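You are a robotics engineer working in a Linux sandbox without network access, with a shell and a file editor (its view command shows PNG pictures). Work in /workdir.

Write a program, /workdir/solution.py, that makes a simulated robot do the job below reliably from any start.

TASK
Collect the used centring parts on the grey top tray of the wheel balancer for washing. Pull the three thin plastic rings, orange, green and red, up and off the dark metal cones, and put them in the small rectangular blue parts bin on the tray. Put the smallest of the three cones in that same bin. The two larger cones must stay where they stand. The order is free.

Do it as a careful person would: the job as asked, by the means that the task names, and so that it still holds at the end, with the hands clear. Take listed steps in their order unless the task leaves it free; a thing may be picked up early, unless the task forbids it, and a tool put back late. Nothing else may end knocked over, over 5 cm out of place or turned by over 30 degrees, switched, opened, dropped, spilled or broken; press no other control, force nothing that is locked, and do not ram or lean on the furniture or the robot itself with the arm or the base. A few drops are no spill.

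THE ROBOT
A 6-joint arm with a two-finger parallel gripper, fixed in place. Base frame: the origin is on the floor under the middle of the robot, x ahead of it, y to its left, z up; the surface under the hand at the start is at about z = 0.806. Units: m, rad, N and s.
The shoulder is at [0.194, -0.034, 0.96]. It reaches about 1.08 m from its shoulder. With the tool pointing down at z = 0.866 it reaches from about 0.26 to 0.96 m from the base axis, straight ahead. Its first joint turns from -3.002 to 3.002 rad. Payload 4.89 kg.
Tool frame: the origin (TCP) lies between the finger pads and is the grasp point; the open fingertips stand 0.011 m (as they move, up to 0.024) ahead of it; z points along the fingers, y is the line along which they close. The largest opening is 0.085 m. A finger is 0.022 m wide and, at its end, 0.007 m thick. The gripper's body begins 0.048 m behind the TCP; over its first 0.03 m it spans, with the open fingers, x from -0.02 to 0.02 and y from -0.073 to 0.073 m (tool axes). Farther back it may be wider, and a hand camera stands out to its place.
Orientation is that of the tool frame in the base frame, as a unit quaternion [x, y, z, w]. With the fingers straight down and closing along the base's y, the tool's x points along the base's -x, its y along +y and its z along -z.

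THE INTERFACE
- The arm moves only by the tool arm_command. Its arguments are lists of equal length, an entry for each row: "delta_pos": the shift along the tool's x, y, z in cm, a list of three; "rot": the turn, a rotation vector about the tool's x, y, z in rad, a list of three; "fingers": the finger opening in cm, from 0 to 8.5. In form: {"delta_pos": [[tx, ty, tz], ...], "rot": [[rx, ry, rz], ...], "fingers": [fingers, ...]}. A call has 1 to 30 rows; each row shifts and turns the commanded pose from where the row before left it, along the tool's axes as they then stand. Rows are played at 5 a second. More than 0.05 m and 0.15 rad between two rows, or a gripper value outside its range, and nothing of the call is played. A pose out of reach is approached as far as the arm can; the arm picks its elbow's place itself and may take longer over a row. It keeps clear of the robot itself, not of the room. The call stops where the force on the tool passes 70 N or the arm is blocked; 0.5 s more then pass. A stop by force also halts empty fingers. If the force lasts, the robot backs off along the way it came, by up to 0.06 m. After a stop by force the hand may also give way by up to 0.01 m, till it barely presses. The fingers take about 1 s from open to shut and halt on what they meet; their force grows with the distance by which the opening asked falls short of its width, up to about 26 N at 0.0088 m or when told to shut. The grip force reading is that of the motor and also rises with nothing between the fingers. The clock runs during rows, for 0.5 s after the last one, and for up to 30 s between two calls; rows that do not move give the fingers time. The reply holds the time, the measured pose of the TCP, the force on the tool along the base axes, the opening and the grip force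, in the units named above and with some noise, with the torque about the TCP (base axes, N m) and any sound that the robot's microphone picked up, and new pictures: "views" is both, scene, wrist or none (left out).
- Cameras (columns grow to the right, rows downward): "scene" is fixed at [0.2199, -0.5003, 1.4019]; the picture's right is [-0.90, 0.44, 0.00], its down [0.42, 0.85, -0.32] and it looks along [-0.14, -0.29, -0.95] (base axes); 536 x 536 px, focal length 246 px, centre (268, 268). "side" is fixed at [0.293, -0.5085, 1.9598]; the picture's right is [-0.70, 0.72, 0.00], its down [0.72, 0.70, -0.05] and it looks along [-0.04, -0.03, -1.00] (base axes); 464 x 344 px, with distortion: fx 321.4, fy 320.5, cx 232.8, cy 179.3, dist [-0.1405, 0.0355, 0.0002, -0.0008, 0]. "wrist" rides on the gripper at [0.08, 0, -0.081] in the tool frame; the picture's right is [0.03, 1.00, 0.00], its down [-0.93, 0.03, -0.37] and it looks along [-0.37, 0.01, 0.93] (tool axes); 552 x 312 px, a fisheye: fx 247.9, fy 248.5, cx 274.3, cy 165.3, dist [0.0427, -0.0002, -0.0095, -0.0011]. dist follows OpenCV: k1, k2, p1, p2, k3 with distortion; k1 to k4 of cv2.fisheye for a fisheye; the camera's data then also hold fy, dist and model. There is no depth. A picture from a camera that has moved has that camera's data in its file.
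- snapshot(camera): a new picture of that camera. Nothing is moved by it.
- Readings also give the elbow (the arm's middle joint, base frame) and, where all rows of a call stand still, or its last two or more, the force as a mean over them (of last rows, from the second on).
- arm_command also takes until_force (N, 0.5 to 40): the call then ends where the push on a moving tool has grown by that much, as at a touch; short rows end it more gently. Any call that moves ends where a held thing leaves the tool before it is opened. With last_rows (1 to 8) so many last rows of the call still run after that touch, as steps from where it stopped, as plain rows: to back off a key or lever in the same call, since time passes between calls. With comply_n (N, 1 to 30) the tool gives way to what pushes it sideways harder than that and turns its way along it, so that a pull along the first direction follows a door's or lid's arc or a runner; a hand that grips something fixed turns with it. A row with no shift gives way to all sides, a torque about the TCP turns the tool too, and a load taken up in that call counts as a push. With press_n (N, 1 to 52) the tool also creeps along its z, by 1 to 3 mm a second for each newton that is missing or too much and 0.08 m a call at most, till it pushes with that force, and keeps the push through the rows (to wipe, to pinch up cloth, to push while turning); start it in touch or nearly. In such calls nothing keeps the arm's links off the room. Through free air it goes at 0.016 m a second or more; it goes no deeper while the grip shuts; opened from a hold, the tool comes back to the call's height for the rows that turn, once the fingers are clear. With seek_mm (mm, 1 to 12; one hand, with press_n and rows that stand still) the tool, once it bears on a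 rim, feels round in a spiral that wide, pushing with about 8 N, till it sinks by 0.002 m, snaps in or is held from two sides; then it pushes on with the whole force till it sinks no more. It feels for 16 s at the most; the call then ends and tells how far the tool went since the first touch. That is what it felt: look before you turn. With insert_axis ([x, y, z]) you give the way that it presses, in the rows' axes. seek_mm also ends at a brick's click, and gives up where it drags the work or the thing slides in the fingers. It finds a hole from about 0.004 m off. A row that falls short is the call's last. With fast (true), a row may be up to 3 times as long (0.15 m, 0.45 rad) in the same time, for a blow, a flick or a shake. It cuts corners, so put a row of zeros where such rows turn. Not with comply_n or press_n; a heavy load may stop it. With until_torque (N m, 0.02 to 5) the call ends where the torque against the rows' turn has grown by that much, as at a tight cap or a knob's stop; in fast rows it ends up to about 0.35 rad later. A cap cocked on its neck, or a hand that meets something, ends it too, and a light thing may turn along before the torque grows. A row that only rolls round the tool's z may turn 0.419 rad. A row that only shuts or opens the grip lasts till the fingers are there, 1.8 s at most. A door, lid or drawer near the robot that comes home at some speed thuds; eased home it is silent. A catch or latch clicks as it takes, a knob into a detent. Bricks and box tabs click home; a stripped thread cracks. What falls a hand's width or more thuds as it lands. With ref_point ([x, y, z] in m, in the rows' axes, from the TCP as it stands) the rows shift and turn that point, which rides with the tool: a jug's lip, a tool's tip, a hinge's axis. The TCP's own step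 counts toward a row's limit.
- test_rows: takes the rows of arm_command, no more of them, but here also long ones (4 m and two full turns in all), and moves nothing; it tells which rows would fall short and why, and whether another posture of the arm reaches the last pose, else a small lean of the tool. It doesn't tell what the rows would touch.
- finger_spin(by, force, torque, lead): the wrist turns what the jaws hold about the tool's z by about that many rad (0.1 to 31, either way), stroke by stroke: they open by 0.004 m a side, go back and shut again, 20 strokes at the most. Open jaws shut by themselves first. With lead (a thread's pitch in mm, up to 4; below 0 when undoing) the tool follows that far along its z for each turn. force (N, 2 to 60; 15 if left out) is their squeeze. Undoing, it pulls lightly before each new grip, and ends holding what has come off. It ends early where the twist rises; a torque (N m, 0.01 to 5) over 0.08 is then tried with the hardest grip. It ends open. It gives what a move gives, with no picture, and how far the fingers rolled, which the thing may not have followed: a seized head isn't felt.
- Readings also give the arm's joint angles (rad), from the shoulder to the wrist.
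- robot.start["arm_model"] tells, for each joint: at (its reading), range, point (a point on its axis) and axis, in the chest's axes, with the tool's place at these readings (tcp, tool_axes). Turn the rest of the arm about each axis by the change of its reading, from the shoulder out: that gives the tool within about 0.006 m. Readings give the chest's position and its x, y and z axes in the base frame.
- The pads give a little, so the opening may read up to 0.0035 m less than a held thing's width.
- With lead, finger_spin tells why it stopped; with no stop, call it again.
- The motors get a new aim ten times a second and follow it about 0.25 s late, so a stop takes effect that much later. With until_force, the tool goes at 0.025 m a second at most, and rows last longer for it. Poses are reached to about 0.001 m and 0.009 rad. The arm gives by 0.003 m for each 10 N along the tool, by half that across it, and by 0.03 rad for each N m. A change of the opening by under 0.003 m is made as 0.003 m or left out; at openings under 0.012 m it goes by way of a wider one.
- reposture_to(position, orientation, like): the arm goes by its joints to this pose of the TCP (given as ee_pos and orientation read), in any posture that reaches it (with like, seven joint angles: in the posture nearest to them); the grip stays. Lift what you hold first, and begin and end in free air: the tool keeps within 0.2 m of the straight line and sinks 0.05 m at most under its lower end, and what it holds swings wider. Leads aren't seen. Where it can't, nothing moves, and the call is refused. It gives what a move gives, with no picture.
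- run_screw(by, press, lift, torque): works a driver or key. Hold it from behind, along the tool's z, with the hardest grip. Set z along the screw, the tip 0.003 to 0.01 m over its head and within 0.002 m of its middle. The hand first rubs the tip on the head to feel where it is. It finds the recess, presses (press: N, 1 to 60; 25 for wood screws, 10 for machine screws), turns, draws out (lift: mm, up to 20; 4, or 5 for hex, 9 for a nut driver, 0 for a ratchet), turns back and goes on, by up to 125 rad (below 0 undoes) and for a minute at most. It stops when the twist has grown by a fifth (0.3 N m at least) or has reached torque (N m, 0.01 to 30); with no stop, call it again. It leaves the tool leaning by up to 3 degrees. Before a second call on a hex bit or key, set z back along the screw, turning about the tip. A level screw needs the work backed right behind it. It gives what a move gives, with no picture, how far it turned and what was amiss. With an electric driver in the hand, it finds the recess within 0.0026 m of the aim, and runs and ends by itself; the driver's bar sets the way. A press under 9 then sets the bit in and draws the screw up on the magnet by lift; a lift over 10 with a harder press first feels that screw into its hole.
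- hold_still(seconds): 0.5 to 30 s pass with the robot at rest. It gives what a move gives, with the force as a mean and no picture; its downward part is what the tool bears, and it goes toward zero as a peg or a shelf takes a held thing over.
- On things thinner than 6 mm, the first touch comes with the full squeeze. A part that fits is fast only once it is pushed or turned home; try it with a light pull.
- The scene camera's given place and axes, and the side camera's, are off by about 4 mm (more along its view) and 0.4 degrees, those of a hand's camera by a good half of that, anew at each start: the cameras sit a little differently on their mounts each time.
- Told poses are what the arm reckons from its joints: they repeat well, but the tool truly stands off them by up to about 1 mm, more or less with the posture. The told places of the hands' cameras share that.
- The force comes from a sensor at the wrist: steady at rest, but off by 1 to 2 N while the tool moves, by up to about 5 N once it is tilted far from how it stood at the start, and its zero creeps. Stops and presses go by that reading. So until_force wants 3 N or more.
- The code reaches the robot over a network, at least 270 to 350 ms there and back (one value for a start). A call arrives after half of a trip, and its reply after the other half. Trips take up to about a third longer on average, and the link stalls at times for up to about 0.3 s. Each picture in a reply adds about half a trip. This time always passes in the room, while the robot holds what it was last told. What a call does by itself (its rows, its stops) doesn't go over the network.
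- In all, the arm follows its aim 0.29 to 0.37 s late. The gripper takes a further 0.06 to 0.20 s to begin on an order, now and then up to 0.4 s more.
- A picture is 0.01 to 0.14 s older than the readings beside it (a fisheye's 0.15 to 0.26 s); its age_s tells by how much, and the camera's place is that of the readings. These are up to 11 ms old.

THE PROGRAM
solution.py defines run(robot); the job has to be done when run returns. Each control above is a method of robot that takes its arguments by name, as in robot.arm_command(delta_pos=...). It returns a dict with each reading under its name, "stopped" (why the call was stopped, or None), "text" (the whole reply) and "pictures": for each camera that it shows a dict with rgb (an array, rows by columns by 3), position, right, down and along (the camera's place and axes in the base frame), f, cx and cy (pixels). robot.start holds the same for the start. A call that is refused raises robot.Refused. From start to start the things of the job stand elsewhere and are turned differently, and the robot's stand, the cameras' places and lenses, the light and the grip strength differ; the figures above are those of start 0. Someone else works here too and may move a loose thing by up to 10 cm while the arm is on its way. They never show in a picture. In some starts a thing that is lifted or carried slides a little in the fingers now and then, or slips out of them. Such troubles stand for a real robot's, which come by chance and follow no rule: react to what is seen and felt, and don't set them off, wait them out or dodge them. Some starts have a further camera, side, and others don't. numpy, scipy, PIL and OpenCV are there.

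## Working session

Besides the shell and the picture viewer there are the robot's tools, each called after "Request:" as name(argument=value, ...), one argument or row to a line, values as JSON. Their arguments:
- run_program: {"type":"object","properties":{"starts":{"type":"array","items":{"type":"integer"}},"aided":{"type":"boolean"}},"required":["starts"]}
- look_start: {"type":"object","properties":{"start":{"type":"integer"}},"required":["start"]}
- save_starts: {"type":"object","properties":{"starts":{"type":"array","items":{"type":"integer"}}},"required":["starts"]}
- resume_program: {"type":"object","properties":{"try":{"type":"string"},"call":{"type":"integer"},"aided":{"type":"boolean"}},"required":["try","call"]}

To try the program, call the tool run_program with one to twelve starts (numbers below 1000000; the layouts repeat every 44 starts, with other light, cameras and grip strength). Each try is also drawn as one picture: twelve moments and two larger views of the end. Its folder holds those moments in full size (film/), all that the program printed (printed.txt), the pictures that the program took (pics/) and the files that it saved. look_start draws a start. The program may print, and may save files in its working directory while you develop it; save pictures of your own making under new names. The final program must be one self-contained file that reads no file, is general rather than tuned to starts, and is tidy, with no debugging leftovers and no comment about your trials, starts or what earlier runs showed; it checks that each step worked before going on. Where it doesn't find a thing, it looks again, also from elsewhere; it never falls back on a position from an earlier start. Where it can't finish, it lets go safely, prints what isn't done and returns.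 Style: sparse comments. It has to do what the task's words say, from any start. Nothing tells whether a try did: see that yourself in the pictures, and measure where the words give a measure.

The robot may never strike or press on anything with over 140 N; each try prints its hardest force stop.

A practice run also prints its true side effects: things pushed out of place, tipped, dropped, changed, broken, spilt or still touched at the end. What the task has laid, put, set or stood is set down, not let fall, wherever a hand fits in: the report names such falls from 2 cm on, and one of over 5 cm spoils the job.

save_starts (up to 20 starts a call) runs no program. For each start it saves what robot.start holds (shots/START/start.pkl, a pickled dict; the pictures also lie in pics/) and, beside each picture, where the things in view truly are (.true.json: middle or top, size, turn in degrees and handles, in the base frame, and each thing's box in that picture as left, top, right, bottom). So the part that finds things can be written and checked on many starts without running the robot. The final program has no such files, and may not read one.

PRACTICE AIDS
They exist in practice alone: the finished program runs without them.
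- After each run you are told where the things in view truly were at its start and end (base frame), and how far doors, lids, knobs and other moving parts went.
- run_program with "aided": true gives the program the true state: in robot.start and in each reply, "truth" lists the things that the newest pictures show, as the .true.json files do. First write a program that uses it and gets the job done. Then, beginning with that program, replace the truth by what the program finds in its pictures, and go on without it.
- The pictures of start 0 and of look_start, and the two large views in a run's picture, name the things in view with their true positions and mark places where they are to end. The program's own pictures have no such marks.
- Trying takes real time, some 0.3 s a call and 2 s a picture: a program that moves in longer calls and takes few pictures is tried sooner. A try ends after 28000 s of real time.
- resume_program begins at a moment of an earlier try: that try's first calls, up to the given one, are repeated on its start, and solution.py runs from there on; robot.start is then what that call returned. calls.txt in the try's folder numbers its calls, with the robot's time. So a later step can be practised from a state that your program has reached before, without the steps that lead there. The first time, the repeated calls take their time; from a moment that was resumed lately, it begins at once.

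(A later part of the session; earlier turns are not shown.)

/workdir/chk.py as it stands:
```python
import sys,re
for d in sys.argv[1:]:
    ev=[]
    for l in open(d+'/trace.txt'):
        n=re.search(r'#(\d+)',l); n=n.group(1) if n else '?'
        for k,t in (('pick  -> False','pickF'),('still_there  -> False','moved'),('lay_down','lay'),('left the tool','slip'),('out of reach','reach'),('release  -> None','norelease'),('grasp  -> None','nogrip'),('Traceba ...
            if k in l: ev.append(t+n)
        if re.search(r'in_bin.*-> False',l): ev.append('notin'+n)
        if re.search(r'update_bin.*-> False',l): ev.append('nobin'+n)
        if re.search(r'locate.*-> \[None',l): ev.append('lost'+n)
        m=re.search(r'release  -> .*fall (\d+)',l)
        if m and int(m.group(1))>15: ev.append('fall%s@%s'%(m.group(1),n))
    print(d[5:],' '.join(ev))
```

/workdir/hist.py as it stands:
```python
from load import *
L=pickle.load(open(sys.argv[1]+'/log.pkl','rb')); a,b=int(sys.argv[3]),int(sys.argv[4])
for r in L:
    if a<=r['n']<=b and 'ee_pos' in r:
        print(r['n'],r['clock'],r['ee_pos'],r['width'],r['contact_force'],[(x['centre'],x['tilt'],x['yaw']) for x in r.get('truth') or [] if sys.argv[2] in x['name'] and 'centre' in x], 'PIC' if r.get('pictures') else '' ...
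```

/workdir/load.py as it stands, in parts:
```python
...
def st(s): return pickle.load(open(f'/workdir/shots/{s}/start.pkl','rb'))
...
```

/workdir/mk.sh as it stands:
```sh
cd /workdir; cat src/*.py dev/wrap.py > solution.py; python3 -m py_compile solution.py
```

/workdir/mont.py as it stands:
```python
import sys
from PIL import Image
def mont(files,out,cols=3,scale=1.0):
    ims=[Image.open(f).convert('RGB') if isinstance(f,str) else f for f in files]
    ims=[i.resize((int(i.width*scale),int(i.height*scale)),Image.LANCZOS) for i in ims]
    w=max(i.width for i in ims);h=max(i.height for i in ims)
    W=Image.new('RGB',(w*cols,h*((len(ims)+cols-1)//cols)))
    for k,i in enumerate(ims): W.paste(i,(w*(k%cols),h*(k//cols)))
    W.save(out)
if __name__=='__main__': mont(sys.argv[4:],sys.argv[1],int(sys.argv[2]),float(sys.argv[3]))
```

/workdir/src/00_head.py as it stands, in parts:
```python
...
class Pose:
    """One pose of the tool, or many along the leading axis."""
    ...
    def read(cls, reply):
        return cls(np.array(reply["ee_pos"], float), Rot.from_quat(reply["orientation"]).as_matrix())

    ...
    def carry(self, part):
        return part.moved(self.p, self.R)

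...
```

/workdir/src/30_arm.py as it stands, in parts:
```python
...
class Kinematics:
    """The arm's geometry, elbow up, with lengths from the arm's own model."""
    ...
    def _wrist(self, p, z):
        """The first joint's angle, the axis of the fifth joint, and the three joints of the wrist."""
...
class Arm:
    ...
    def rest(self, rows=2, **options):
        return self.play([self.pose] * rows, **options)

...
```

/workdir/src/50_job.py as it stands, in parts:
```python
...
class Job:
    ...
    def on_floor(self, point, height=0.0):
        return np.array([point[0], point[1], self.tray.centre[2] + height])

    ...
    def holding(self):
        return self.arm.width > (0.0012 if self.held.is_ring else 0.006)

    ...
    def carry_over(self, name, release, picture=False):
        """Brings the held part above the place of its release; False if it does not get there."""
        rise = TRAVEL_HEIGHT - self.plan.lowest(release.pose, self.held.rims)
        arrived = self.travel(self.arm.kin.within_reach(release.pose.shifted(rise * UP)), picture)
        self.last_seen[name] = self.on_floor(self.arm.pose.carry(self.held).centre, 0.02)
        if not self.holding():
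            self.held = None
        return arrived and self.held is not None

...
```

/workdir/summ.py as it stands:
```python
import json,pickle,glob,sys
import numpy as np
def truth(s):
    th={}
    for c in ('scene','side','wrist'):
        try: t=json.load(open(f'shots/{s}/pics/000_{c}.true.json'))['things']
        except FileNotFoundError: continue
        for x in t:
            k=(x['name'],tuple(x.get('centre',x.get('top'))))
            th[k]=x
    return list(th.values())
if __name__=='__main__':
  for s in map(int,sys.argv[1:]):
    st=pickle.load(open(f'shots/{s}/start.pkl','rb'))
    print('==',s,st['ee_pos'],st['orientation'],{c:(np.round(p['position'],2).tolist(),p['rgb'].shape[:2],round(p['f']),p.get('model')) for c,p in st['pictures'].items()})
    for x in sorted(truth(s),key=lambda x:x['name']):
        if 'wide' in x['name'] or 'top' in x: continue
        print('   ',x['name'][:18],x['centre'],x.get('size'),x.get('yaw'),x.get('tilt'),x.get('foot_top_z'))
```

Request:
resume_program(
  try="019_start22",
  call=68,
  aided=true,
)

```text
start 22: the program ran to its end; ended at 237 s after 2 calls; force stops 0; side effects: the hand isn't clear of centring cone; picture: runs/021_start22/film.png
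truly, at the start (base frame, m): hub ring middle [0.446, -0.439, 0.831], turned 95.0 degrees; blue weight bin top [0.351, -0.901, 0.806], turned 4.0 degrees; hub ring middle [0.719, -0.6, 0.849], turned -42.0 degrees; hub ring middle [0.249, -0.7, 0.849], turned -71.0 degrees; blue weight bin middle [0.351, -0.901, 0.837], turned 4.0 degrees; eighty millimetre centring cone middle [0.254, -0.704, 0.824], turned -161.0 degrees; one hundred millimetre centring cone middle [0.443, -0.401, 0.824], turned 27.0 degrees; one hundred twenty millimetre centring cone middle [0.727, -0.596, 0.824], turned -116.0 degrees; wide wheel balancer distance arm middle [0.087, -0.355, 0.805], slid to -0.0 (shut 0.0, open 0.18)
truly, at the end (base frame, m): hub ring middle [0.362, -0.86, 0.81], turned -101.0 degrees; blue weight bin top [0.352, -0.897, 0.806], turned 4.0 degrees; hub ring middle [0.351, -0.871, 0.817], turned 136.0 degrees; hub ring middle [0.34, -0.938, 0.81], turned 116.0 degrees; blue weight bin middle [0.352, -0.897, 0.837], turned 4.0 degrees; eighty millimetre centring cone middle [0.355, -0.882, 0.841], turned -126.0 degrees; one hundred millimetre centring cone middle [0.443, -0.4, 0.824], turned 28.0 degrees; one hundred twenty millimetre centring cone middle [0.727, -0.596, 0.824], turned -116.0 degrees; wide wheel balancer clamp switch middle [0.508, -1.024, 0.863], turned to -0.0 degrees (shut 0.0, open 90.0); wide wheel balancer stop button middle [0.637, -1.015, 0.883], slid to -0.0 (shut 0.0, open 0.004); wide wheel balancer start button middle [0.707, -1.006, 0.883], slid to -0.0 (shut 0.0, open 0.004); wide wheel balancer shaft middle [-0.02, -0.731, 0.703], turned to -0.0 degrees (shut 0.0, open 360.0)
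truly, parts that move: wide wheel balancer distance arm slides from 0 (shut) to 180 (open) mm: -0 at the start, -0 to -0 on the way, -0 at the end; wide wheel balancer clamp switch turns from 0 (shut) to 90 (open) degrees: -0 at the start, -0 to -0 on the way, -0 at the end; wide wheel balancer stop button slides from 0 (shut) to 4 (open) mm: -0 at the start, -0 to -0 on the way, -0 at the end; wide wheel balancer start button slides from 0 (shut) to 4 (open) mm: -0 at the start, -0 to -0 on the way, -0 at the end; wide wheel balancer shaft turns from 0 (shut) to 360 (open) degrees: -0 at the start, -0 to -0 on the way, -0 at the end
[ 0.3341 -0.8619  0.8735] [-1.  -0.3 -5.1] [([0.352, -0.887, 0.858], 5)]
[ 0.3359 -0.862   0.8767] [-0.9 -0.7 -0.3] [([0.355, -0.882, 0.841], 13)]
True
```

Request:
resume_program(
  try="017_start22",
  call=96,
  aided=true,
)

```text
start 22: the program ran to its end; ended at 328 s after 2 calls; force stops 0; side effects: the hand isn't clear of centring cone; picture: runs/022_start22/film.png
truly, at the start (base frame, m): hub ring middle [0.446, -0.439, 0.831], turned 95.0 degrees; blue weight bin top [0.351, -0.901, 0.806], turned 4.0 degrees; hub ring middle [0.719, -0.6, 0.849], turned -42.0 degrees; hub ring middle [0.249, -0.7, 0.849], turned -71.0 degrees; blue weight bin middle [0.351, -0.901, 0.837], turned 4.0 degrees; eighty millimetre centring cone middle [0.254, -0.704, 0.824], turned -161.0 degrees; one hundred millimetre centring cone middle [0.443, -0.401, 0.824], turned 27.0 degrees; one hundred twenty millimetre centring cone middle [0.727, -0.596, 0.824], turned -116.0 degrees; wide wheel balancer distance arm middle [0.087, -0.355, 0.805], slid to -0.0 (shut 0.0, open 0.18)
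truly, at the end (base frame, m): hub ring middle [0.36, -0.857, 0.81], turned -88.0 degrees; hub ring middle [0.356, -0.87, 0.817], turned 0.0 degrees; hub ring middle [0.339, -0.939, 0.81], turned 103.0 degrees; blue weight bin middle [0.35, -0.897, 0.837], turned 5.0 degrees; eighty millimetre centring cone middle [0.348, -0.873, 0.842], turned 153.0 degrees; one hundred millimetre centring cone middle [0.443, -0.401, 0.824], turned 27.0 degrees; one hundred twenty millimetre centring cone middle [0.727, -0.596, 0.824], turned -116.0 degrees; wide wheel balancer clamp switch middle [0.508, -1.024, 0.863], turned to -0.0 degrees (shut 0.0, open 90.0); wide wheel balancer stop button middle [0.637, -1.015, 0.883], slid to -0.0 (shut 0.0, open 0.004); wide wheel balancer start button middle [0.707, -1.006, 0.883], slid to -0.0 (shut 0.0, open 0.004); wide wheel balancer shaft middle [-0.02, -0.731, 0.703], turned to -0.0 degrees (shut 0.0, open 360.0)
truly, parts that move: wide wheel balancer distance arm slides from 0 (shut) to 180 (open) mm: -0 at the start, -0 to -0 on the way, -0 at the end; wide wheel balancer clamp switch turns from 0 (shut) to 90 (open) degrees: -0 at the start, -0 to -0 on the way, -0 at the end; wide wheel balancer stop button slides from 0 (shut) to 4 (open) mm: -0 at the start, -0 to -0 on the way, -0 at the end; wide wheel balancer start button slides from 0 (shut) to 4 (open) mm: -0 at the start, -0 to -0 on the way, -0 at the end; wide wheel balancer shaft turns from 0 (shut) to 360 (open) degrees: -0 at the start, -0 to -0 on the way, -0 at the end
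[ 0.3578 -0.8601  0.8755] [-0.5 -0.6 -5.7] [([0.339, -0.884, 0.858], 6)]
[ 0.3591 -0.8599  0.8786] [-0.9 -0.6  0.2] [([0.348, -0.873, 0.842], 13)]
True
```

```bash
cd /workdir && python3 - <<'E'
p='src/50_job.py'; s=open(p).read()
s=s.replace('''        self.last_seen[name] = self.on_floor(self.arm.pose.carry(self.held).centre, 0.02)
        if not self.holding():''','''        self.last_seen[name] = self.on_floor(self.arm.pose.carry(self.held).centre, 0.02)
        if not arrived:
            self.arm.rest(4)
        if not self.holding():''')
open(p,'w').write(s)
E
sh mk.sh; grep -h "left the tool" runs/0*/trace.txt | grep -v "^$" | sed 's/: the held.*one//' | cut -c1-100
```

```text
   #23 STOP stopped in row 14 [0.8465, 0.1898, 0.9257] [0.1, 0.0, 0.6]
   #46 STOP stopped in row 9 [0.519, -0.5349, 0.9288] [0.5, 0.4, -0.1]
   #58 STOP stopped in row 3 [0.1537, -0.3847, 0.9411] [0.3, 0.5, -0.8]
   #66 STOP stopped in row 8 [0.1279, -0.4171, 0.875] [0.6, 0.2, -0.8]
   #64 STOP stopped in row 4 [0.1134, -1.0076, 0.8912] [-2.2, 2.2, -2.3]
   #51 STOP stopped in row 8 [0.1093, -0.5651, 0.8819] [-0.9, 0.0, 0.3]
   #46 STOP stopped in row 18 [0.4458, -0.6024, 0.9353] [-0.3, 0.8, -0.1]
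   #18 STOP stopped in row 22 [0.1283, -0.8142, 0.9357] [0.6, 0.1, 0.5]
   #57 STOP stopped in row 10 [0.4667, -0.7608, 0.9387] [0.0, 0.9, -0.3]
   #48 STOP stopped in row 21 [0.3889, -0.8588, 0.9386] [-0.9, -0.6, 0.5]
   #60 STOP stopped in row 6 [0.4342, -0.8158, 0.9265] [-0.4, 0.0, -0.3]
   #120 STOP stopped in row 30 [0.3279, -0.8267, 0.9653] [-0.9, -0.4, 0.2]
   #52 STOP stopped in row 8 [0.569, -0.3918, 0.8699] [0.4, -2.0, -0.6]
   #19 STOP stopped in row 7 [0.1313, -0.8172, 0.9392] [0.1, 0.2, -0.1]
   #58 STOP stopped in row 7 [0.0858, -0.6679, 0.9502] [-0.4, 0.5, 0.4]
   #57 STOP stopped in row 7 [0.1549, -0.4096, 0.8793] [1.0, -0.2, -5.2]
   #61 STOP stopped in row 14 [0.125, -0.714, 0.9439] [-0.3, 0.4, 0.2]
   #70 STOP stopped in row 8 [0.0802, -0.7793, 0.9441] [0.2, 0.6, -0.1]
```

Request:
run_program(
  starts=[35,36,37,39,40,41,43,50,56,57,58,66],
  aided=true,
)

```text
start 35: the program ran to its end; ended at 223 s after 70 calls; force stops 0; side effects: none; picture: runs/023_start35/film.png
truly, at the start (base frame, m): hub ring middle [0.35, -0.835, 0.859], turned 132.0 degrees; blue weight bin top [0.083, -0.852, 0.813], turned -5.0 degrees; hub ring middle [0.583, -0.73, 0.859], turned 140.0 degrees; hub ring middle [0.219, -0.618, 0.815], turned -16.0 degrees; blue weight bin middle [0.083, -0.852, 0.846], turned -5.0 degrees; eighty millimetre centring cone middle [0.151, -0.582, 0.832], turned 36.0 degrees; one hundred millimetre centring cone middle [0.357, -0.832, 0.832], turned 62.0 degrees; one hundred twenty millimetre centring cone middle [0.599, -0.737, 0.832], turned 57.0 degrees
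truly, at the end (base frame, m): hub ring middle [0.096, -0.824, 0.818], turned -59.0 degrees; blue weight bin top [0.084, -0.852, 0.813], turned -5.0 degrees; hub ring middle [0.077, -0.84, 0.826], turned -151.0 degrees; hub ring middle [0.059, -0.9, 0.818], turned -137.0 degrees; blue weight bin middle [0.084, -0.852, 0.846], turned -5.0 degrees; eighty millimetre centring cone middle [0.072, -0.848, 0.852], turned -32.0 degrees; one hundred millimetre centring cone middle [0.357, -0.832, 0.832], turned 62.0 degrees; one hundred twenty millimetre centring cone middle [0.599, -0.737, 0.832], turned 57.0 degrees; wide wheel balancer distance arm middle [0.005, -0.365, 0.813], slid to -0.0 (shut 0.0, open 0.18)
truly, parts that move: wide wheel balancer distance arm slides from 0 (shut) to 180 (open) mm: -0 at the start, -0 to -0 on the way, -0 at the end; wide wheel balancer clamp switch turns from 0 (shut) to 90 (open) degrees: -0 at the start, -0 to -0 on the way, -0 at the end; wide wheel balancer shaft turns from 0 (shut) to 360 (open) degrees: -0 at the start, -0 to -0 on the way, -0 at the end; wide wheel balancer stop button slides from 0 (shut) to 4 (open) mm: -0 at the start, -0 to -0 on the way, -0 at the end; wide wheel balancer start button slides from 0 (shut) to 4 (open) mm: -0 at the start, -0 to -0 on the way, -0 at the end
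The three rings and the small cone are in the bin.

start 36: the program ran to its end; ended at 208 s after 67 calls; force stops 0; side effects: none; picture: runs/023_start36/film.png
truly, at the start (base frame, m): hub ring middle [0.495, -0.698, 0.816], turned 121.0 degrees; blue weight bin top [0.253, -0.821, 0.814], turned 112.0 degrees; hub ring middle [0.712, -0.373, 0.861], turned -12.0 degrees; hub ring middle [0.279, -0.595, 0.861], turned -116.0 degrees; blue weight bin middle [0.253, -0.821, 0.848], turned 112.0 degrees; eighty millimetre centring cone middle [0.287, -0.597, 0.833], turned 162.0 degrees; one hundred millimetre centring cone middle [0.548, -0.786, 0.833], turned -123.0 degrees; one hundred twenty millimetre centring cone middle [0.716, -0.372, 0.833], turned -117.0 degrees; wide wheel balancer distance arm middle [0.079, -0.348, 0.814], slid to -0.0 (shut 0.0, open 0.18)
truly, at the end (base frame, m): hub ring middle [0.223, -0.836, 0.819], turned 74.0 degrees; blue weight bin top [0.253, -0.821, 0.814], turned 112.0 degrees; hub ring middle [0.231, -0.833, 0.829], turned -71.0 degrees; hub ring middle [0.286, -0.791, 0.819], turned 46.0 degrees; blue weight bin middle [0.253, -0.821, 0.848], turned 112.0 degrees; eighty millimetre centring cone middle [0.232, -0.831, 0.857], turned 156.0 degrees; one hundred millimetre centring cone middle [0.548, -0.786, 0.833], turned -123.0 degrees; one hundred twenty millimetre centring cone middle [0.716, -0.372, 0.833], turned -117.0 degrees; wide wheel balancer clamp switch middle [0.482, -1.027, 0.871], turned to -0.0 degrees (shut 0.0, open 90.0); wide wheel balancer stop button middle [0.612, -1.021, 0.891], slid to -0.0 (shut 0.0, open 0.004)
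truly, parts that move: wide wheel balancer distance arm slides from 0 (shut) to 180 (open) mm: -0 at the start, -0 to -0 on the way, -0 at the end; wide wheel balancer shaft turns from 0 (shut) to 360 (open) degrees: -0 at the start, -0 to -0 on the way, -0 at the end; wide wheel balancer clamp switch turns from 0 (shut) to 90 (open) degrees: -0 at the start, -0 to -0 on the way, -0 at the end; wide wheel balancer stop button slides from 0 (shut) to 4 (open) mm: -0 at the start, -0 to -0 on the way, -0 at the end; wide wheel balancer start button slides from 0 (shut) to 4 (open) mm: -0 at the start, -0 to -0 on the way, -0 at the end
The three rings and the small cone are in the bin.

start 37: the program ran to its end; ended at 278 s after 89 calls; force stops 0; side effects: none; picture: runs/023_start37/film.png
truly, at the start (base frame, m): hub ring middle [0.259, -0.668, 0.829], turned 98.0 degrees; blue weight bin top [0.102, -0.947, 0.803], turned 57.0 degrees; hub ring middle [0.659, -0.555, 0.85], turned -173.0 degrees; hub ring middle [0.076, -0.697, 0.805], turned -90.0 degrees; blue weight bin middle [0.102, -0.947, 0.837], turned 57.0 degrees; eighty millimetre centring cone middle [0.171, -0.712, 0.822], turned 157.0 degrees; one hundred millimetre centring cone middle [0.304, -0.656, 0.822], turned 16.0 degrees; one hundred twenty millimetre centring cone middle [0.649, -0.552, 0.822], turned 96.0 degrees; wide wheel balancer distance arm middle [-0.03, -0.385, 0.803], slid to -0.0 (shut 0.0, open 0.18)
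truly, at the end (base frame, m): hub ring middle [0.06, -0.927, 0.808], turned 109.0 degrees; blue weight bin top [0.102, -0.947, 0.803], turned 57.0 degrees; hub ring middle [0.077, -0.928, 0.819], turned -175.0 degrees; hub ring middle [0.112, -0.975, 0.808], turned -124.0 degrees; blue weight bin middle [0.102, -0.947, 0.837], turned 57.0 degrees; eighty millimetre centring cone middle [0.085, -0.938, 0.846], turned 33.0 degrees; one hundred millimetre centring cone middle [0.304, -0.656, 0.822], turned 16.0 degrees; one hundred twenty millimetre centring cone middle [0.649, -0.552, 0.822], turned 96.0 degrees; wide wheel balancer clamp switch middle [0.269, -1.115, 0.86], turned to -0.0 degrees (shut 0.0, open 90.0); wide wheel balancer stop button middle [0.399, -1.129, 0.88], slid to -0.0 (shut 0.0, open 0.004); wide wheel balancer shaft middle [-0.201, -0.736, 0.7], turned to -0.0 degrees (shut 0.0, open 360.0)
truly, parts that move: wide wheel balancer distance arm slides from 0 (shut) to 180 (open) mm: -0 at the start, -0 to -0 on the way, -0 at the end; wide wheel balancer shaft turns from 0 (shut) to 360 (open) degrees: -0 at the start, -0 to -0 on the way, -0 at the end; wide wheel balancer clamp switch turns from 0 (shut) to 90 (open) degrees: -0 at the start, -0 to -0 on the way, -0 at the end; wide wheel balancer stop button slides from 0 (shut) to 4 (open) mm: -0 at the start, -0 to -0 on the way, -0 at the end
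The three rings and the small cone are in the bin.

start 39: the program ran to its end; ended at 220 s after 70 calls; force stops 0; side effects: none; picture: runs/023_start39/film.png
truly, at the start (base frame, m): hub ring middle [0.358, -0.507, 0.81], turned 114.0 degrees; blue weight bin top [0.147, -0.778, 0.808], turned -150.0 degrees; hub ring middle [0.661, -0.447, 0.854], turned 41.0 degrees; hub ring middle [0.202, -0.54, 0.81], turned 146.0 degrees; blue weight bin middle [0.147, -0.778, 0.841], turned -150.0 degrees; eighty millimetre centring cone middle [0.118, -0.554, 0.827], turned -139.0 degrees; one hundred millimetre centring cone middle [0.458, -0.525, 0.827], turned 64.0 degrees; one hundred twenty millimetre centring cone middle [0.646, -0.445, 0.827], turned -35.0 degrees
truly, at the end (base frame, m): hub ring middle [0.158, -0.819, 0.813], turned 123.0 degrees; blue weight bin top [0.147, -0.779, 0.808], turned -150.0 degrees; hub ring middle [0.158, -0.811, 0.82], turned 124.0 degrees; hub ring middle [0.14, -0.736, 0.813], turned -25.0 degrees; blue weight bin middle [0.147, -0.779, 0.841], turned -150.0 degrees; eighty millimetre centring cone middle [0.157, -0.787, 0.844], turned -142.0 degrees; one hundred millimetre centring cone middle [0.458, -0.525, 0.827], turned 64.0 degrees; one hundred twenty millimetre centring cone middle [0.646, -0.445, 0.827], turned -35.0 degrees; wide wheel balancer shaft middle [-0.147, -0.687, 0.705], turned to -0.0 degrees (shut 0.0, open 360.0); wide wheel balancer clamp switch middle [0.318, -1.072, 0.865], turned to -0.0 degrees (shut 0.0, open 90.0); wide wheel balancer distance arm middle [0.029, -0.338, 0.808], slid to -0.0 (shut 0.0, open 0.18)
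truly, parts that move: wide wheel balancer distance arm slides from 0 (shut) to 180 (open) mm: -0 at the start, -0 to -0 on the way, -0 at the end; wide wheel balancer shaft turns from 0 (shut) to 360 (open) degrees: -0 at the start, -0 to -0 on the way, -0 at the end; wide wheel balancer clamp switch turns from 0 (shut) to 90 (open) degrees: -0 at the start, -0 to -0 on the way, -0 at the end; wide wheel balancer stop button slides from 0 (shut) to 4 (open) mm: -0 at the start, -0 to -0 on the way, -0 at the end
The three rings and the small cone are in the bin.

start 40: the program ran to its end; ended at 206 s after 66 calls; force stops 0; side effects: none; picture: runs/023_start40/film.png
truly, at the start (base frame, m): hub ring middle [0.484, -0.699, 0.843], turned -112.0 degrees; blue weight bin top [0.236, -0.924, 0.821], turned 139.0 degrees; hub ring middle [0.718, -0.596, 0.865], turned -92.0 degrees; hub ring middle [0.297, -0.659, 0.823], turned 167.0 degrees; blue weight bin middle [0.236, -0.924, 0.853], turned 139.0 degrees; eighty millimetre centring cone middle [0.282, -0.562, 0.839], turned 127.0 degrees; one hundred millimetre centring cone middle [0.465, -0.662, 0.839], turned 172.0 degrees; one hundred twenty millimetre centring cone middle [0.708, -0.595, 0.839], turned -165.0 degrees; wide wheel balancer distance arm middle [0.08, -0.396, 0.821], slid to -0.0 (shut 0.0, open 0.18)
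truly, at the end (base frame, m): blue weight bin top [0.235, -0.926, 0.821], turned 139.0 degrees; hub ring middle [0.213, -0.952, 0.836], turned 154.0 degrees; hub ring middle [0.267, -0.91, 0.826], turned -38.0 degrees; blue weight bin middle [0.235, -0.926, 0.853], turned 139.0 degrees; eighty millimetre centring cone middle [0.216, -0.953, 0.849], turned 172.0 degrees; one hundred millimetre centring cone middle [0.465, -0.662, 0.839], turned 172.0 degrees; one hundred twenty millimetre centring cone middle [0.708, -0.595, 0.839], turned -165.0 degrees; wide wheel balancer clamp switch middle [0.441, -1.098, 0.878], turned to -0.0 degrees (shut 0.0, open 90.0); wide wheel balancer shaft middle [-0.06, -0.761, 0.718], turned to -0.0 degrees (shut 0.0, open 360.0)
truly, parts that move: wide wheel balancer distance arm slides from 0 (shut) to 180 (open) mm: -0 at the start, -0 to -0 on the way, -0 at the end; wide wheel balancer clamp switch turns from 0 (shut) to 90 (open) degrees: -0 at the start, -0 to -0 on the way, -0 at the end; wide wheel balancer shaft turns from 0 (shut) to 360 (open) degrees: -0 at the start, -0 to -0 on the way, -0 at the end; wide wheel balancer stop button slides from 0 (shut) to 4 (open) mm: -0 at the start, -0 to -0 on the way, -0 at the end; wide wheel balancer start button slides from 0 (shut) to 4 (open) mm: -0 at the start, -0 to -0 on the way, -0 at the end
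The three rings and the small cone are in the bin.

start 41: the program ran to its end; ended at 289 s after 88 calls; force stops 0; side effects: none; picture: runs/023_start41/film.png
truly, at the start (base frame, m): hub ring middle [0.479, -0.562, 0.843], turned 48.0 degrees; blue weight bin top [0.261, -0.912, 0.819], turned 76.0 degrees; hub ring middle [0.748, -0.566, 0.865], turned 54.0 degrees; hub ring middle [0.136, -0.608, 0.842], turned -73.0 degrees; blue weight bin middle [0.261, -0.912, 0.852], turned 76.0 degrees; eighty millimetre centring cone middle [0.172, -0.572, 0.837], turned -126.0 degrees; one hundred millimetre centring cone middle [0.524, -0.601, 0.837], turned 19.0 degrees; one hundred twenty millimetre centring cone middle [0.733, -0.574, 0.837], turned -39.0 degrees; wide wheel balancer distance arm middle [0.046, -0.326, 0.818], slid to -0.0 (shut 0.0, open 0.18)
truly, at the end (base frame, m): hub ring middle [0.249, -0.906, 0.828], turned -169.0 degrees; hub ring middle [0.251, -0.907, 0.839], turned 155.0 degrees; hub ring middle [0.296, -0.937, 0.823], turned 122.0 degrees; blue weight bin middle [0.262, -0.912, 0.852], turned 76.0 degrees; eighty millimetre centring cone middle [0.248, -0.907, 0.867], turned 92.0 degrees; one hundred millimetre centring cone middle [0.524, -0.601, 0.837], turned 19.0 degrees; one hundred twenty millimetre centring cone middle [0.733, -0.574, 0.837], turned -39.0 degrees; wide wheel balancer clamp switch middle [0.463, -0.996, 0.875], turned to -0.0 degrees (shut 0.0, open 90.0); wide wheel balancer shaft middle [-0.063, -0.701, 0.715], turned to -0.0 degrees (shut 0.0, open 360.0); wide wheel balancer stop button middle [0.593, -0.988, 0.895], slid to -0.0 (shut 0.0, open 0.004)
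truly, parts that move: wide wheel balancer distance arm slides from 0 (shut) to 180 (open) mm: -0 at the start, -0 to -0 on the way, -0 at the end; wide wheel balancer shaft turns from 0 (shut) to 360 (open) degrees: -0 at the start, -0 to -0 on the way, -0 at the end; wide wheel balancer clamp switch turns from 0 (shut) to 90 (open) degrees: -0 at the start, -0 to -0 on the way, -0 at the end; wide wheel balancer stop button slides from 0 (shut) to 4 (open) mm: -0 at the start, -0 to -0 on the way, -0 at the end; wide wheel balancer start button slides from 0 (shut) to 4 (open) mm: -0 at the start, -0 to -0 on the way, -0 at the end
The three rings and the small cone are in the bin.

start 43: the program ran to its end; ended at 38 s after 23 calls; force stops 0; side effects: none; picture: runs/023_start43/film.png
truly, at the start (base frame, m): hub ring middle [0.364, -0.737, 0.854], turned -83.0 degrees; blue weight bin top [0.138, -0.907, 0.809], turned 142.0 degrees; hub ring middle [0.648, -0.601, 0.854], turned 35.0 degrees; hub ring middle [0.122, -0.574, 0.854], turned 152.0 degrees; blue weight bin middle [0.138, -0.907, 0.842], turned 142.0 degrees; eighty millimetre centring cone middle [0.131, -0.569, 0.828], turned 74.0 degrees; one hundred millimetre centring cone middle [0.371, -0.738, 0.828], turned -170.0 degrees; one hundred twenty millimetre centring cone middle [0.653, -0.608, 0.828], turned -63.0 degrees
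truly, at the end (base frame, m): hub ring middle [0.364, -0.737, 0.854], turned -83.0 degrees; blue weight bin top [0.138, -0.907, 0.809], turned 142.0 degrees; hub ring middle [0.648, -0.601, 0.854], turned 35.0 degrees; hub ring middle [0.122, -0.574, 0.854], turned 152.0 degrees; blue weight bin middle [0.138, -0.907, 0.842], turned 142.0 degrees; eighty millimetre centring cone middle [0.131, -0.569, 0.828], turned 74.0 degrees; one hundred millimetre centring cone middle [0.371, -0.738, 0.828], turned -170.0 degrees; one hundred twenty millimetre centring cone middle [0.653, -0.608, 0.828], turned -63.0 degrees
Stopped: the tray's floor could not be felt
Not in the bin: orange ring, green ring, red ring, small cone

start 50: the program ran to its end; ended at 233 s after 72 calls; force stops 0; side effects: none; picture: runs/023_start50/film.png
truly, at the start (base frame, m): hub ring middle [0.714, 0.246, 0.806], turned 123.0 degrees; blue weight bin top [0.911, 0.16, 0.805], turned -4.0 degrees; hub ring middle [0.446, 0.115, 0.848], turned 81.0 degrees; hub ring middle [1.016, -0.281, 0.806], turned 3.0 degrees; blue weight bin middle [0.911, 0.16, 0.836], turned -4.0 degrees; eighty millimetre centring cone middle [0.939, -0.233, 0.822], turned -19.0 degrees; one hundred millimetre centring cone middle [0.661, 0.167, 0.822], turned 101.0 degrees; one hundred twenty millimetre centring cone middle [0.432, 0.113, 0.822], turned 7.0 degrees; wide wheel balancer start button middle [0.537, 0.323, 0.881], slid to -0.0 (shut 0.0, open 0.004); wide wheel balancer stop button middle [0.607, 0.327, 0.881], slid to -0.0 (shut 0.0, open 0.004); wide wheel balancer clamp switch middle [0.737, 0.328, 0.861], turned to -0.0 degrees (shut 0.0, open 90.0)
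truly, at the end (base frame, m): hub ring middle [0.922, 0.192, 0.809], turned 48.0 degrees; blue weight bin top [0.911, 0.16, 0.805], turned -4.0 degrees; hub ring middle [0.915, 0.18, 0.819], turned 9.0 degrees; hub ring middle [0.903, 0.124, 0.809], turned 0.0 degrees; blue weight bin middle [0.911, 0.16, 0.836], turned -4.0 degrees; eighty millimetre centring cone middle [0.912, 0.177, 0.845], turned 37.0 degrees; one hundred millimetre centring cone middle [0.661, 0.167, 0.822], turned 101.0 degrees; one hundred twenty millimetre centring cone middle [0.432, 0.113, 0.822], turned 7.0 degrees; wide wheel balancer clamp switch middle [0.737, 0.328, 0.861], turned to -0.0 degrees (shut 0.0, open 90.0); wide wheel balancer stop button middle [0.607, 0.327, 0.881], slid to -0.0 (shut 0.0, open 0.004)
truly, parts that move: wide wheel balancer start button slides from 0 (shut) to 4 (open) mm: -0 at the start, -0 to -0 on the way, -0 at the end; wide wheel balancer stop button slides from 0 (shut) to 4 (open) mm: -0 at the start, -0 to -0 on the way, -0 at the end; wide wheel balancer clamp switch turns from 0 (shut) to 90 (open) degrees: -0 at the start, -0 to -0 on the way, -0 at the end; wide wheel balancer distance arm slides from 0 (shut) to 180 (open) mm: -0 at the start, -0 to -0 on the way, -0 at the end; wide wheel balancer shaft turns from 0 (shut) to 360 (open) degrees: -0 at the start, -0 to -0 on the way, -0 at the end
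The three rings and the small cone are in the bin.

start 56: the program ran to its end; ended at 242 s after 73 calls; force stops 0; side effects: none; picture: runs/023_start56/film.png
truly, at the start (base frame, m): hub ring middle [0.401, 0.245, 0.816], turned -7.0 degrees; blue weight bin top [0.915, 0.018, 0.814], turned -170.0 degrees; hub ring middle [0.77, 0.601, 0.859], turned 50.0 degrees; hub ring middle [0.45, 0.129, 0.839], turned 59.0 degrees; blue weight bin middle [0.915, 0.018, 0.847], turned -170.0 degrees; eighty millimetre centring cone middle [0.435, 0.072, 0.832], turned -168.0 degrees; one hundred millimetre centring cone middle [0.521, 0.213, 0.832], turned 108.0 degrees; one hundred twenty millimetre centring cone middle [0.755, 0.594, 0.832], turned -36.0 degrees; wide wheel balancer distance arm middle [0.38, -0.115, 0.814], slid to -0.0 (shut 0.0, open 0.18)
truly, at the end (base frame, m): blue weight bin top [0.915, 0.018, 0.814], turned -170.0 degrees; hub ring middle [0.921, -0.007, 0.829], turned -81.0 degrees; hub ring middle [0.923, 0.059, 0.819], turned -10.0 degrees; blue weight bin middle [0.915, 0.018, 0.847], turned -170.0 degrees; eighty millimetre centring cone middle [0.918, -0.001, 0.856], turned -6.0 degrees; one hundred millimetre centring cone middle [0.521, 0.213, 0.832], turned 108.0 degrees; one hundred twenty millimetre centring cone middle [0.755, 0.594, 0.832], turned -36.0 degrees; wide wheel balancer distance arm middle [0.38, -0.115, 0.814], slid to -0.0 (shut 0.0, open 0.18)
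truly, parts that move: wide wheel balancer distance arm slides from 0 (shut) to 180 (open) mm: -0 at the start, -0 to -0 on the way, -0 at the end; wide wheel balancer clamp switch turns from 0 (shut) to 90 (open) degrees: -0 at the start, -0 to -0 on the way, -0 at the end; wide wheel balancer stop button slides from 0 (shut) to 4 (open) mm: -0 at the start, -0 to -0 on the way, -0 at the end; wide wheel balancer start button slides from 0 (shut) to 4 (open) mm: -0 at the start, -0 to -0 on the way, -0 at the end; wide wheel balancer shaft turns from 0 (shut) to 360 (open) degrees: -0 at the start, -0 to -0 on the way, -0 at the end
The three rings and the small cone are in the bin.

start 57: the program ran to its end; ended at 250 s after 80 calls; force stops 0; side effects: none; picture: runs/023_start57/film.png
truly, at the start (base frame, m): hub ring middle [0.228, -0.622, 0.811], turned 62.0 degrees; blue weight bin top [0.135, -0.54, 0.809], turned 177.0 degrees; hub ring middle [0.622, -0.518, 0.853], turned -13.0 degrees; hub ring middle [0.031, -0.329, 0.811], turned 165.0 degrees; blue weight bin middle [0.135, -0.54, 0.841], turned 177.0 degrees; eighty millimetre centring cone middle [0.102, -0.345, 0.827], turned -95.0 degrees; one hundred millimetre centring cone middle [0.272, -0.549, 0.827], turned -7.0 degrees; one hundred twenty millimetre centring cone middle [0.618, -0.504, 0.827], turned -105.0 degrees; wide wheel balancer distance arm middle [-0.045, -0.343, 0.809], slid to -0.0 (shut 0.0, open 0.18)
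truly, at the end (base frame, m): hub ring middle [0.119, -0.575, 0.814], turned -148.0 degrees; blue weight bin top [0.135, -0.54, 0.809], turned 177.0 degrees; hub ring middle [0.132, -0.558, 0.822], turned 106.0 degrees; hub ring middle [0.149, -0.502, 0.814], turned 159.0 degrees; blue weight bin middle [0.135, -0.54, 0.841], turned 177.0 degrees; eighty millimetre centring cone middle [0.138, -0.555, 0.848], turned 2.0 degrees; one hundred millimetre centring cone middle [0.272, -0.549, 0.827], turned -7.0 degrees; one hundred twenty millimetre centring cone middle [0.618, -0.504, 0.827], turned -105.0 degrees; wide wheel balancer distance arm middle [-0.045, -0.343, 0.809], slid to -0.0 (shut 0.0, open 0.18)
truly, parts that move: wide wheel balancer distance arm slides from 0 (shut) to 180 (open) mm: -0 at the start, -0 to -0 on the way, -0 at the end; wide wheel balancer clamp switch turns from 0 (shut) to 90 (open) degrees: -0 at the start, -0 to -0 on the way, -0 at the end; wide wheel balancer stop button slides from 0 (shut) to 4 (open) mm: -0 at the start, -0 to -0 on the way, -0 at the end; wide wheel balancer start button slides from 0 (shut) to 4 (open) mm: -0 at the start, -0 to -0 on the way, -0 at the end; wide wheel balancer shaft turns from 0 (shut) to 360 (open) degrees: -0 at the start, -0 to -0 on the way, -0 at the end
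The three rings and the small cone are in the bin.

start 58: the program ran to its end; ended at 230 s after 70 calls; force stops 0; side effects: none; picture: runs/023_start58/film.png
truly, at the start (base frame, m): hub ring middle [0.8, 0.258, 0.808], turned -165.0 degrees; blue weight bin top [0.845, -0.031, 0.807], turned 176.0 degrees; hub ring middle [0.792, 0.44, 0.851], turned 176.0 degrees; hub ring middle [0.415, 0.032, 0.808], turned -132.0 degrees; blue weight bin middle [0.845, -0.031, 0.839], turned 176.0 degrees; eighty millimetre centring cone middle [0.476, 0.088, 0.825], turned -37.0 degrees; one hundred millimetre centring cone middle [0.877, 0.279, 0.825], turned 141.0 degrees; one hundred twenty millimetre centring cone middle [0.807, 0.448, 0.825], turned 72.0 degrees; wide wheel balancer distance arm middle [0.344, -0.101, 0.806], slid to -0.0 (shut 0.0, open 0.18)
truly, at the end (base frame, m): hub ring middle [0.861, 0.012, 0.811], turned 176.0 degrees; blue weight bin middle [0.845, -0.032, 0.839], turned 176.0 degrees; eighty millimetre centring cone middle [0.846, -0.052, 0.843], turned -58.0 degrees; one hundred millimetre centring cone middle [0.877, 0.279, 0.825], turned 141.0 degrees; one hundred twenty millimetre centring cone middle [0.807, 0.448, 0.825], turned 72.0 degrees; wide wheel balancer stop button middle [1.105, 0.297, 0.883], slid to -0.0 (shut 0.0, open 0.004); wide wheel balancer start button middle [1.111, 0.367, 0.883], slid to -0.0 (shut 0.0, open 0.004); wide wheel balancer clamp switch middle [1.086, 0.168, 0.863], turned to -0.0 degrees (shut 0.0, open 90.0)
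truly, parts that move: wide wheel balancer distance arm slides from 0 (shut) to 180 (open) mm: -0 at the start, -0 to -0 on the way, -0 at the end; wide wheel balancer clamp switch turns from 0 (shut) to 90 (open) degrees: -0 at the start, -0 to -0 on the way, -0 at the end; wide wheel balancer stop button slides from 0 (shut) to 4 (open) mm: -0 at the start, -0 to -0 on the way, -0 at the end; wide wheel balancer start button slides from 0 (shut) to 4 (open) mm: -0 at the start, -0 to -0 on the way, -0 at the end; wide wheel balancer shaft turns from 0 (shut) to 360 (open) degrees: -0 at the start, -0 to -0 on the way, -0 at the end
The three rings and the small cone are in the bin.

start 66: the program ran to its end; ended at 256 s after 81 calls; force stops 0; side effects: none; picture: runs/023_start66/film.png
truly, at the start (base frame, m): hub ring middle [0.45, -0.444, 0.83], turned 100.0 degrees; blue weight bin top [0.351, -0.901, 0.806], turned 4.0 degrees; hub ring middle [0.718, -0.6, 0.849], turned -42.0 degrees; hub ring middle [0.249, -0.7, 0.849], turned -71.0 degrees; blue weight bin middle [0.351, -0.901, 0.837], turned 4.0 degrees; eighty millimetre centring cone middle [0.254, -0.704, 0.824], turned -161.0 degrees; one hundred millimetre centring cone middle [0.443, -0.401, 0.824], turned 27.0 degrees; one hundred twenty millimetre centring cone middle [0.727, -0.596, 0.824], turned -116.0 degrees; wide wheel balancer distance arm middle [0.087, -0.355, 0.805], slid to -0.0 (shut 0.0, open 0.18)
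truly, at the end (base frame, m): hub ring middle [0.369, -0.875, 0.81], turned 21.0 degrees; blue weight bin top [0.353, -0.898, 0.806], turned 4.0 degrees; hub ring middle [0.356, -0.878, 0.816], turned 164.0 degrees; hub ring middle [0.342, -0.946, 0.81], turned -104.0 degrees; blue weight bin middle [0.353, -0.898, 0.837], turned 4.0 degrees; eighty millimetre centring cone middle [0.339, -0.881, 0.838], turned 156.0 degrees; one hundred millimetre centring cone middle [0.443, -0.399, 0.824], turned 27.0 degrees; one hundred twenty millimetre centring cone middle [0.727, -0.596, 0.824], turned -116.0 degrees; wide wheel balancer clamp switch middle [0.508, -1.024, 0.863], turned to -0.0 degrees (shut 0.0, open 90.0); wide wheel balancer stop button middle [0.637, -1.015, 0.883], slid to -0.0 (shut 0.0, open 0.004); wide wheel balancer start button middle [0.707, -1.006, 0.883], slid to -0.0 (shut 0.0, open 0.004)
truly, parts that move: wide wheel balancer distance arm slides from 0 (shut) to 180 (open) mm: -0 at the start, -0 to -0 on the way, -0 at the end; wide wheel balancer clamp switch turns from 0 (shut) to 90 (open) degrees: -0 at the start, -0 to -0 on the way, -0 at the end; wide wheel balancer stop button slides from 0 (shut) to 4 (open) mm: -0 at the start, -0 to -0 on the way, -0 at the end; wide wheel balancer start button slides from 0 (shut) to 4 (open) mm: -0 at the start, -0 to -0 on the way, -0 at the end; wide wheel balancer shaft turns from 0 (shut) to 360 (open) degrees: -0 at the start, -0 to -0 on the way, -0 at the end
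The three rings and the small cone are in the bin.
```

```bash
cd /workdir && python3 chk.py runs/023_*; cut -c1-330 runs/023_start43/trace.txt; python3 hist.py runs/023_start43 xx 0 23 | cut -c1-200
```

```text
023_start35 nobin24
023_start36 slip18 nobin50
023_start37 slip18 notin21 slip31 slip56
023_start39 nobin10
023_start40 slip61
023_start41 slip45 slip67 slip69
023_start43 reach1 reach2 reach3 reach5 reach6 reach8 reach10 reach11 reach12 reach14 reach15 reach16 reach18 reach19 reach20 reach22 reach23
023_start50 
023_start56 
023_start57 slip17
023_start58 
023_start66 slip32
#0 survey [] -> None ((-25, np.float32(7.1971703)), Tray(centre=array([ 0.425, -0.758,  0.81 ]), yaw=np.float64(6.242182728411168))) (2.2s)
   #1 STOP out of reach, approached as far as the arm can: row 1 (row 1: the arm would meet the robot's body; short by 0. [-0.3322, -0.701, 1.1234] [0.0, -0.4, -0.1]
   #2 STOP out of reach, approached as far as the arm can: row 1 (row 1: the arm would meet the robot's body; short by 0. [-0.3322, -0.701, 1.1234] [0.0, -0.3, -0.2]
   #3 STOP out of reach, approached as far as the arm can: row 1 (row 1: the arm would meet the robot's body; short by 0. [-0.3321, -0.701, 1.1234] [-0.2, -0.1, 0.1]
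   #5 STOP out of reach, approached as far as the arm can: row 1 (row 1: the arm would meet the robot's body; short by 0. [-0.3321, -0.701, 1.1234] [-0.2, -0.2, 0.5]
 #5 touch_floor  -> None  (0.0s)
   #6 STOP out of reach, approached as far as the arm can: row 1 (row 1: the arm would meet the robot's body; short by 0. [-0.3321, -0.701, 1.1234] [0.1, -0.1, 0.4]
   #8 STOP out of reach, approached as far as the arm can: row 1 (row 1: the arm would meet the robot's body; short by 0. [-0.3321, -0.701, 1.1234] [-0.1, -0.2, 0.5]
   #10 STOP out of reach, approached as far as the arm can: row 1 (row 1: the arm would meet the robot's body; short by 0. [-0.3321, -0.701, 1.1234] [0.1, 0.0, 0.2]
 #10 touch_floor  -> None  (0.0s)
   #11 STOP out of reach, approached as far as the arm can: row 1 (row 1: the arm would meet the robot's body; short by 0. [-0.3321, -0.701, 1.1234] [-0.3, -0.2, 0.3]
   #12 STOP out of reach, approached as far as the arm can: row 1 (row 1: the arm would meet the robot's body; short by 0. [-0.3321, -0.701, 1.1234] [-0.2, -0.3, 0.4]
   #14 STOP out of reach, approached as far as the arm can: row 1 (row 1: the arm would meet the robot's body; short by 0. [-0.3321, -0.701, 1.1234] [-0.1, -0.3, 0.3]
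 #14 touch_floor  -> None  (0.0s)
   #15 STOP out of reach, approached as far as the arm can: row 1 (row 1: the arm would meet the robot's body; short by 0. [-0.3321, -0.701, 1.1234] [0.0, -0.3, 0.4]
   #16 STOP out of reach, approached as far as the arm can: row 1 (row 1: the arm would meet the robot's body; short by 0. [-0.3321, -0.701, 1.1234] [0.0, 0.0, 0.4]
   #18 STOP out of reach, approached as far as the arm can: row 1 (row 1: the arm would meet the robot's body; short by 0. [-0.3321, -0.701, 1.1234] [-0.1, -0.2, 0.7]
 #18 touch_floor  -> None  (0.0s)
   #19 STOP out of reach, approached as far as the arm can: row 1 (row 1: the arm would meet the robot's body; short by 0. [-0.3321, -0.701, 1.1234] [-0.2, 0.0, 0.2]
   #20 STOP out of reach, approached as far as the arm can: row 1 (row 1: the arm would meet the robot's body; short by 0. [-0.3321, -0.701, 1.1234] [0.0, -0.3, 0.2]
   #22 STOP out of reach, approached as far as the arm can: row 1 (row 1: the arm would meet the robot's body; short by 0. [-0.3321, -0.701, 1.1234] [-0.2, -0.2, 0.4]
 #22 touch_floor  -> None  (0.0s)
   #23 STOP out of reach, approached as far as the arm can: row 1 (row 1: the arm would meet the robot's body; short by 0. [-0.3321, -0.701, 1.1234] [-0.1, -0.4, 0.4]
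0 0.0 [-0.3332, -0.701, 1.1235] 0.0852 [0.0, 0.0, 0.0] [] PIC 
1 3.2 [-0.3322, -0.701, 1.1234] 0.0852 [0.0, -0.4, -0.1] [] PIC 
2 4.6 [-0.3322, -0.701, 1.1234] 0.0852 [0.0, -0.3, -0.2] [] PIC 
3 6.7 [-0.3321, -0.701, 1.1234] 0.0 [-0.2, -0.1, 0.1] []  
4 8.2 [-0.3321, -0.701, 1.1234] 0.0 [-0.1, -0.3, 0.5] []  
5 9.3 [-0.3321, -0.701, 1.1234] 0.0 [-0.2, -0.2, 0.5] []  
6 11.0 [-0.3321, -0.701, 1.1234] 0.0852 [0.1, -0.1, 0.4] []  
7 12.5 [-0.3321, -0.701, 1.1234] 0.0852 [-0.3, 0.0, 0.4] [] PIC 
8 14.7 [-0.3321, -0.701, 1.1234] 0.0 [-0.1, -0.2, 0.5] []  
9 16.1 [-0.3321, -0.701, 1.1234] 0.0 [-0.3, -0.1, 0.4] []  
10 17.2 [-0.3321, -0.701, 1.1234] 0.0 [0.1, 0.0, 0.2] []  
11 18.9 [-0.3321, -0.701, 1.1234] 0.0855 [-0.3, -0.2, 0.3] [] PIC 
12 21.1 [-0.3321, -0.701, 1.1234] 0.0 [-0.2, -0.3, 0.4] []  
13 22.6 [-0.3321, -0.701, 1.1234] 0.0 [0.0, 0.0, 0.2] []  
14 23.7 [-0.3321, -0.701, 1.1234] 0.0 [-0.1, -0.3, 0.3] []  
15 25.4 [-0.3321, -0.701, 1.1234] 0.0828 [0.0, -0.3, 0.4] [] PIC 
16 27.7 [-0.3321, -0.701, 1.1234] 0.0 [0.0, 0.0, 0.4] []  
17 29.2 [-0.3321, -0.701, 1.1234] 0.0 [-0.1, -0.2, 0.4] []  
18 30.2 [-0.3321, -0.701, 1.1234] 0.0 [-0.1, -0.2, 0.7] []  
19 31.9 [-0.3321, -0.701, 1.1234] 0.0852 [-0.2, 0.0, 0.2] [] PIC 
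20 34.2 [-0.3321, -0.701, 1.1234] 0.0 [0.0, -0.3, 0.2] []  
21 35.8 [-0.3321, -0.701, 1.1234] 0.0 [-0.1, -0.1, 0.2] []  
22 36.8 [-0.3321, -0.701, 1.1234] 0.0 [-0.2, -0.2, 0.4] []  
23 37.9 [-0.3321, -0.701, 1.1234] 0.0 [-0.1, -0.4, 0.4] []  
```

```bash
cd /workdir && python3 - <<'E'
from load import *
L=pickle.load(open('runs/023_start43/log.pkl','rb'))
print(L[1]['text'][:1500])
rows=[]
for d in sorted(os.listdir('shots'),key=int):
    s=st(d); k=Kinematics(s); p=Pose.read(s)
    rows.append((s['joint angles'][0],d,s['joint angles'],s['ee_pos'],s['elbow'],round(float(k._wrist(p.p,p.R[:,2])[0]),3)))
rows.sort()
for r in rows[:9]+rows[-5:]: print(r[1:])
print(len(rows)); print(st(43)['arm_model'])
E
```

```text
clock: 3.2
ee_pos: [-0.3322, -0.701, 1.1234]
orientation: [0.0, 1.0, 0.002, 0.0]
contact_force: [0.0, -0.4, -0.1]
wrist_torque: [0.05, -0.01, -0.01]
width: 0.0852
grip_force: 0.0
joint angles: [-2.248, 0.862, 0.0, 0.374, 1.232, 1.573, -2.248]
elbow: [-0.137, -0.2558, 1.2371]
out of reach, approached as far as the arm can: row 1 (row 1: the arm would meet the robot's body; short by 0.036 m and 0.0 rad)
joints allow a turn about the tool's z of: [5.236, -0.698]
chest position: [-0.0, 0.0001, 0.96]
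chest axes: [[1.0, 0.0, 0.0], [0.0, 1.0, 0.0], [0.0, 0.0, 1.0]]
('43', [-2.25, 0.864, 0.0, 0.368, 1.23, 1.573, -2.248], [-0.3332, -0.701, 1.1235], [-0.1369, -0.256, 1.2359], -2.249)
('47', [-2.046, 0.75, 0.0, 0.717, 1.471, 1.571, -2.046], [-0.1771, -0.7556, 1.0686], [-0.066, -0.2609, 1.271], -2.045)
('19', [-2.042, 0.777, 0.0, 0.571, 1.347, 1.571, -2.042], [-0.1751, -0.7558, 1.1078], [-0.069, -0.2689, 1.2629], -2.043)
('4', [-2.011, 0.747, 0.0, 0.71, 1.457, 1.571, -2.011], [-0.1505, -0.7609, 1.0746], [-0.057, -0.264, 1.2719], -2.011)
('37', [-1.998, 0.148, 0.0, 1.546, 1.698, 1.571, -1.995], [-0.0469, -0.5585, 1.0895], [0.04, -0.06, 1.3802], -1.998)
('51', [-1.993, 0.157, 0.0, 1.236, 1.395, 1.569, -1.991], [-0.0438, -0.5593, 1.2076], [0.039, -0.063, 1.38], -1.992)
('3', [-1.991, 0.74, 0.0, 0.737, 1.478, 1.571, -1.991], [-0.1353, -0.7641, 1.0683], [-0.051, -0.2651, 1.274], -1.992)
('7', [-1.99, 0.745, 0.0, 0.698, 1.443, 1.571, -1.99], [-0.1341, -0.7642, 1.0808], [-0.0512, -0.266, 1.2721], -1.99)
('48', [-1.988, 0.742, 0.0, 0.717, 1.459, 1.571, -1.99], [-0.1322, -0.7645, 1.0748], [-0.0502, -0.265, 1.273], -1.988)
('6', [0.136, -0.188, 0.0, 1.808, 1.618, 1.571, 0.134], [0.4494, 0.1887, 1.1168], [-0.02, -0.0041, 1.377], 0.136)
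('15', [0.185, -0.211, 0.0, 1.634, 1.422, 1.567, 0.185], [0.427, 0.2059, 1.1915], [-0.029, -0.0099, 1.376], 0.185)
('25', [0.293, 0.065, 0.0, 1.595, 1.662, 1.571, 0.291], [0.5178, 0.2775, 1.107], [0.0849, 0.0149, 1.3841], 0.292)
('50', [0.342, -0.12, 0.0, 1.698, 1.581, 1.571, 0.342], [0.4308, 0.2747, 1.1375], [0.0099, -0.0112, 1.3819], 0.342)
('14', [0.627, -0.138, 0.0, 1.702, 1.566, 1.571, 0.625], [0.3323, 0.3632, 1.1418], [0.0079, -0.029, 1.3812], 0.628)
60
{'at': [-2.24903, 0.86411, 0.0, 0.36896, 1.23063, 1.57254, -2.24868], 'range': [[-2.96706, 2.96706], [-1.65806, 1.95477], [0.0, 0.0], [0.03491, 2.86234], [-1.15192, 4.76475], [-2.96706, 2.96706], [-3.05433, 3.05433]], 'point': [[0.06, 0.0, 0.0], [0.1675, -0.0866, 0.0], [0.1675, -0.0866, 0.0], [-0.1373, -0.2561, 0.276], [-0.3694, -0.5441, 0.4058], [-0.2705, -0.6238, 0.4058], [-0.3332, -0.7014, 0.3056]], 'axis': [[0.0, 0.0, 1.0], [0.7787, -0.6274, 0.0], [0.0, 0.0, 0.0], [0.7787, -0.6274, 0.0], [-0.7787, 0.6274, 0.0], [0.6274, 0.7787, 0.0024], [0.0002, 0.0029, -1.0]], 'slides': [False, False, False, False, False, False, False], 'tcp': [-0.3332, -0.7009, 0.1635], 'tool_axes': [[-1.0, 0.0004, -0.0002], [0.0004, 1.0, 0.0029], [0.0002, 0.0029, -1.0]]}
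```

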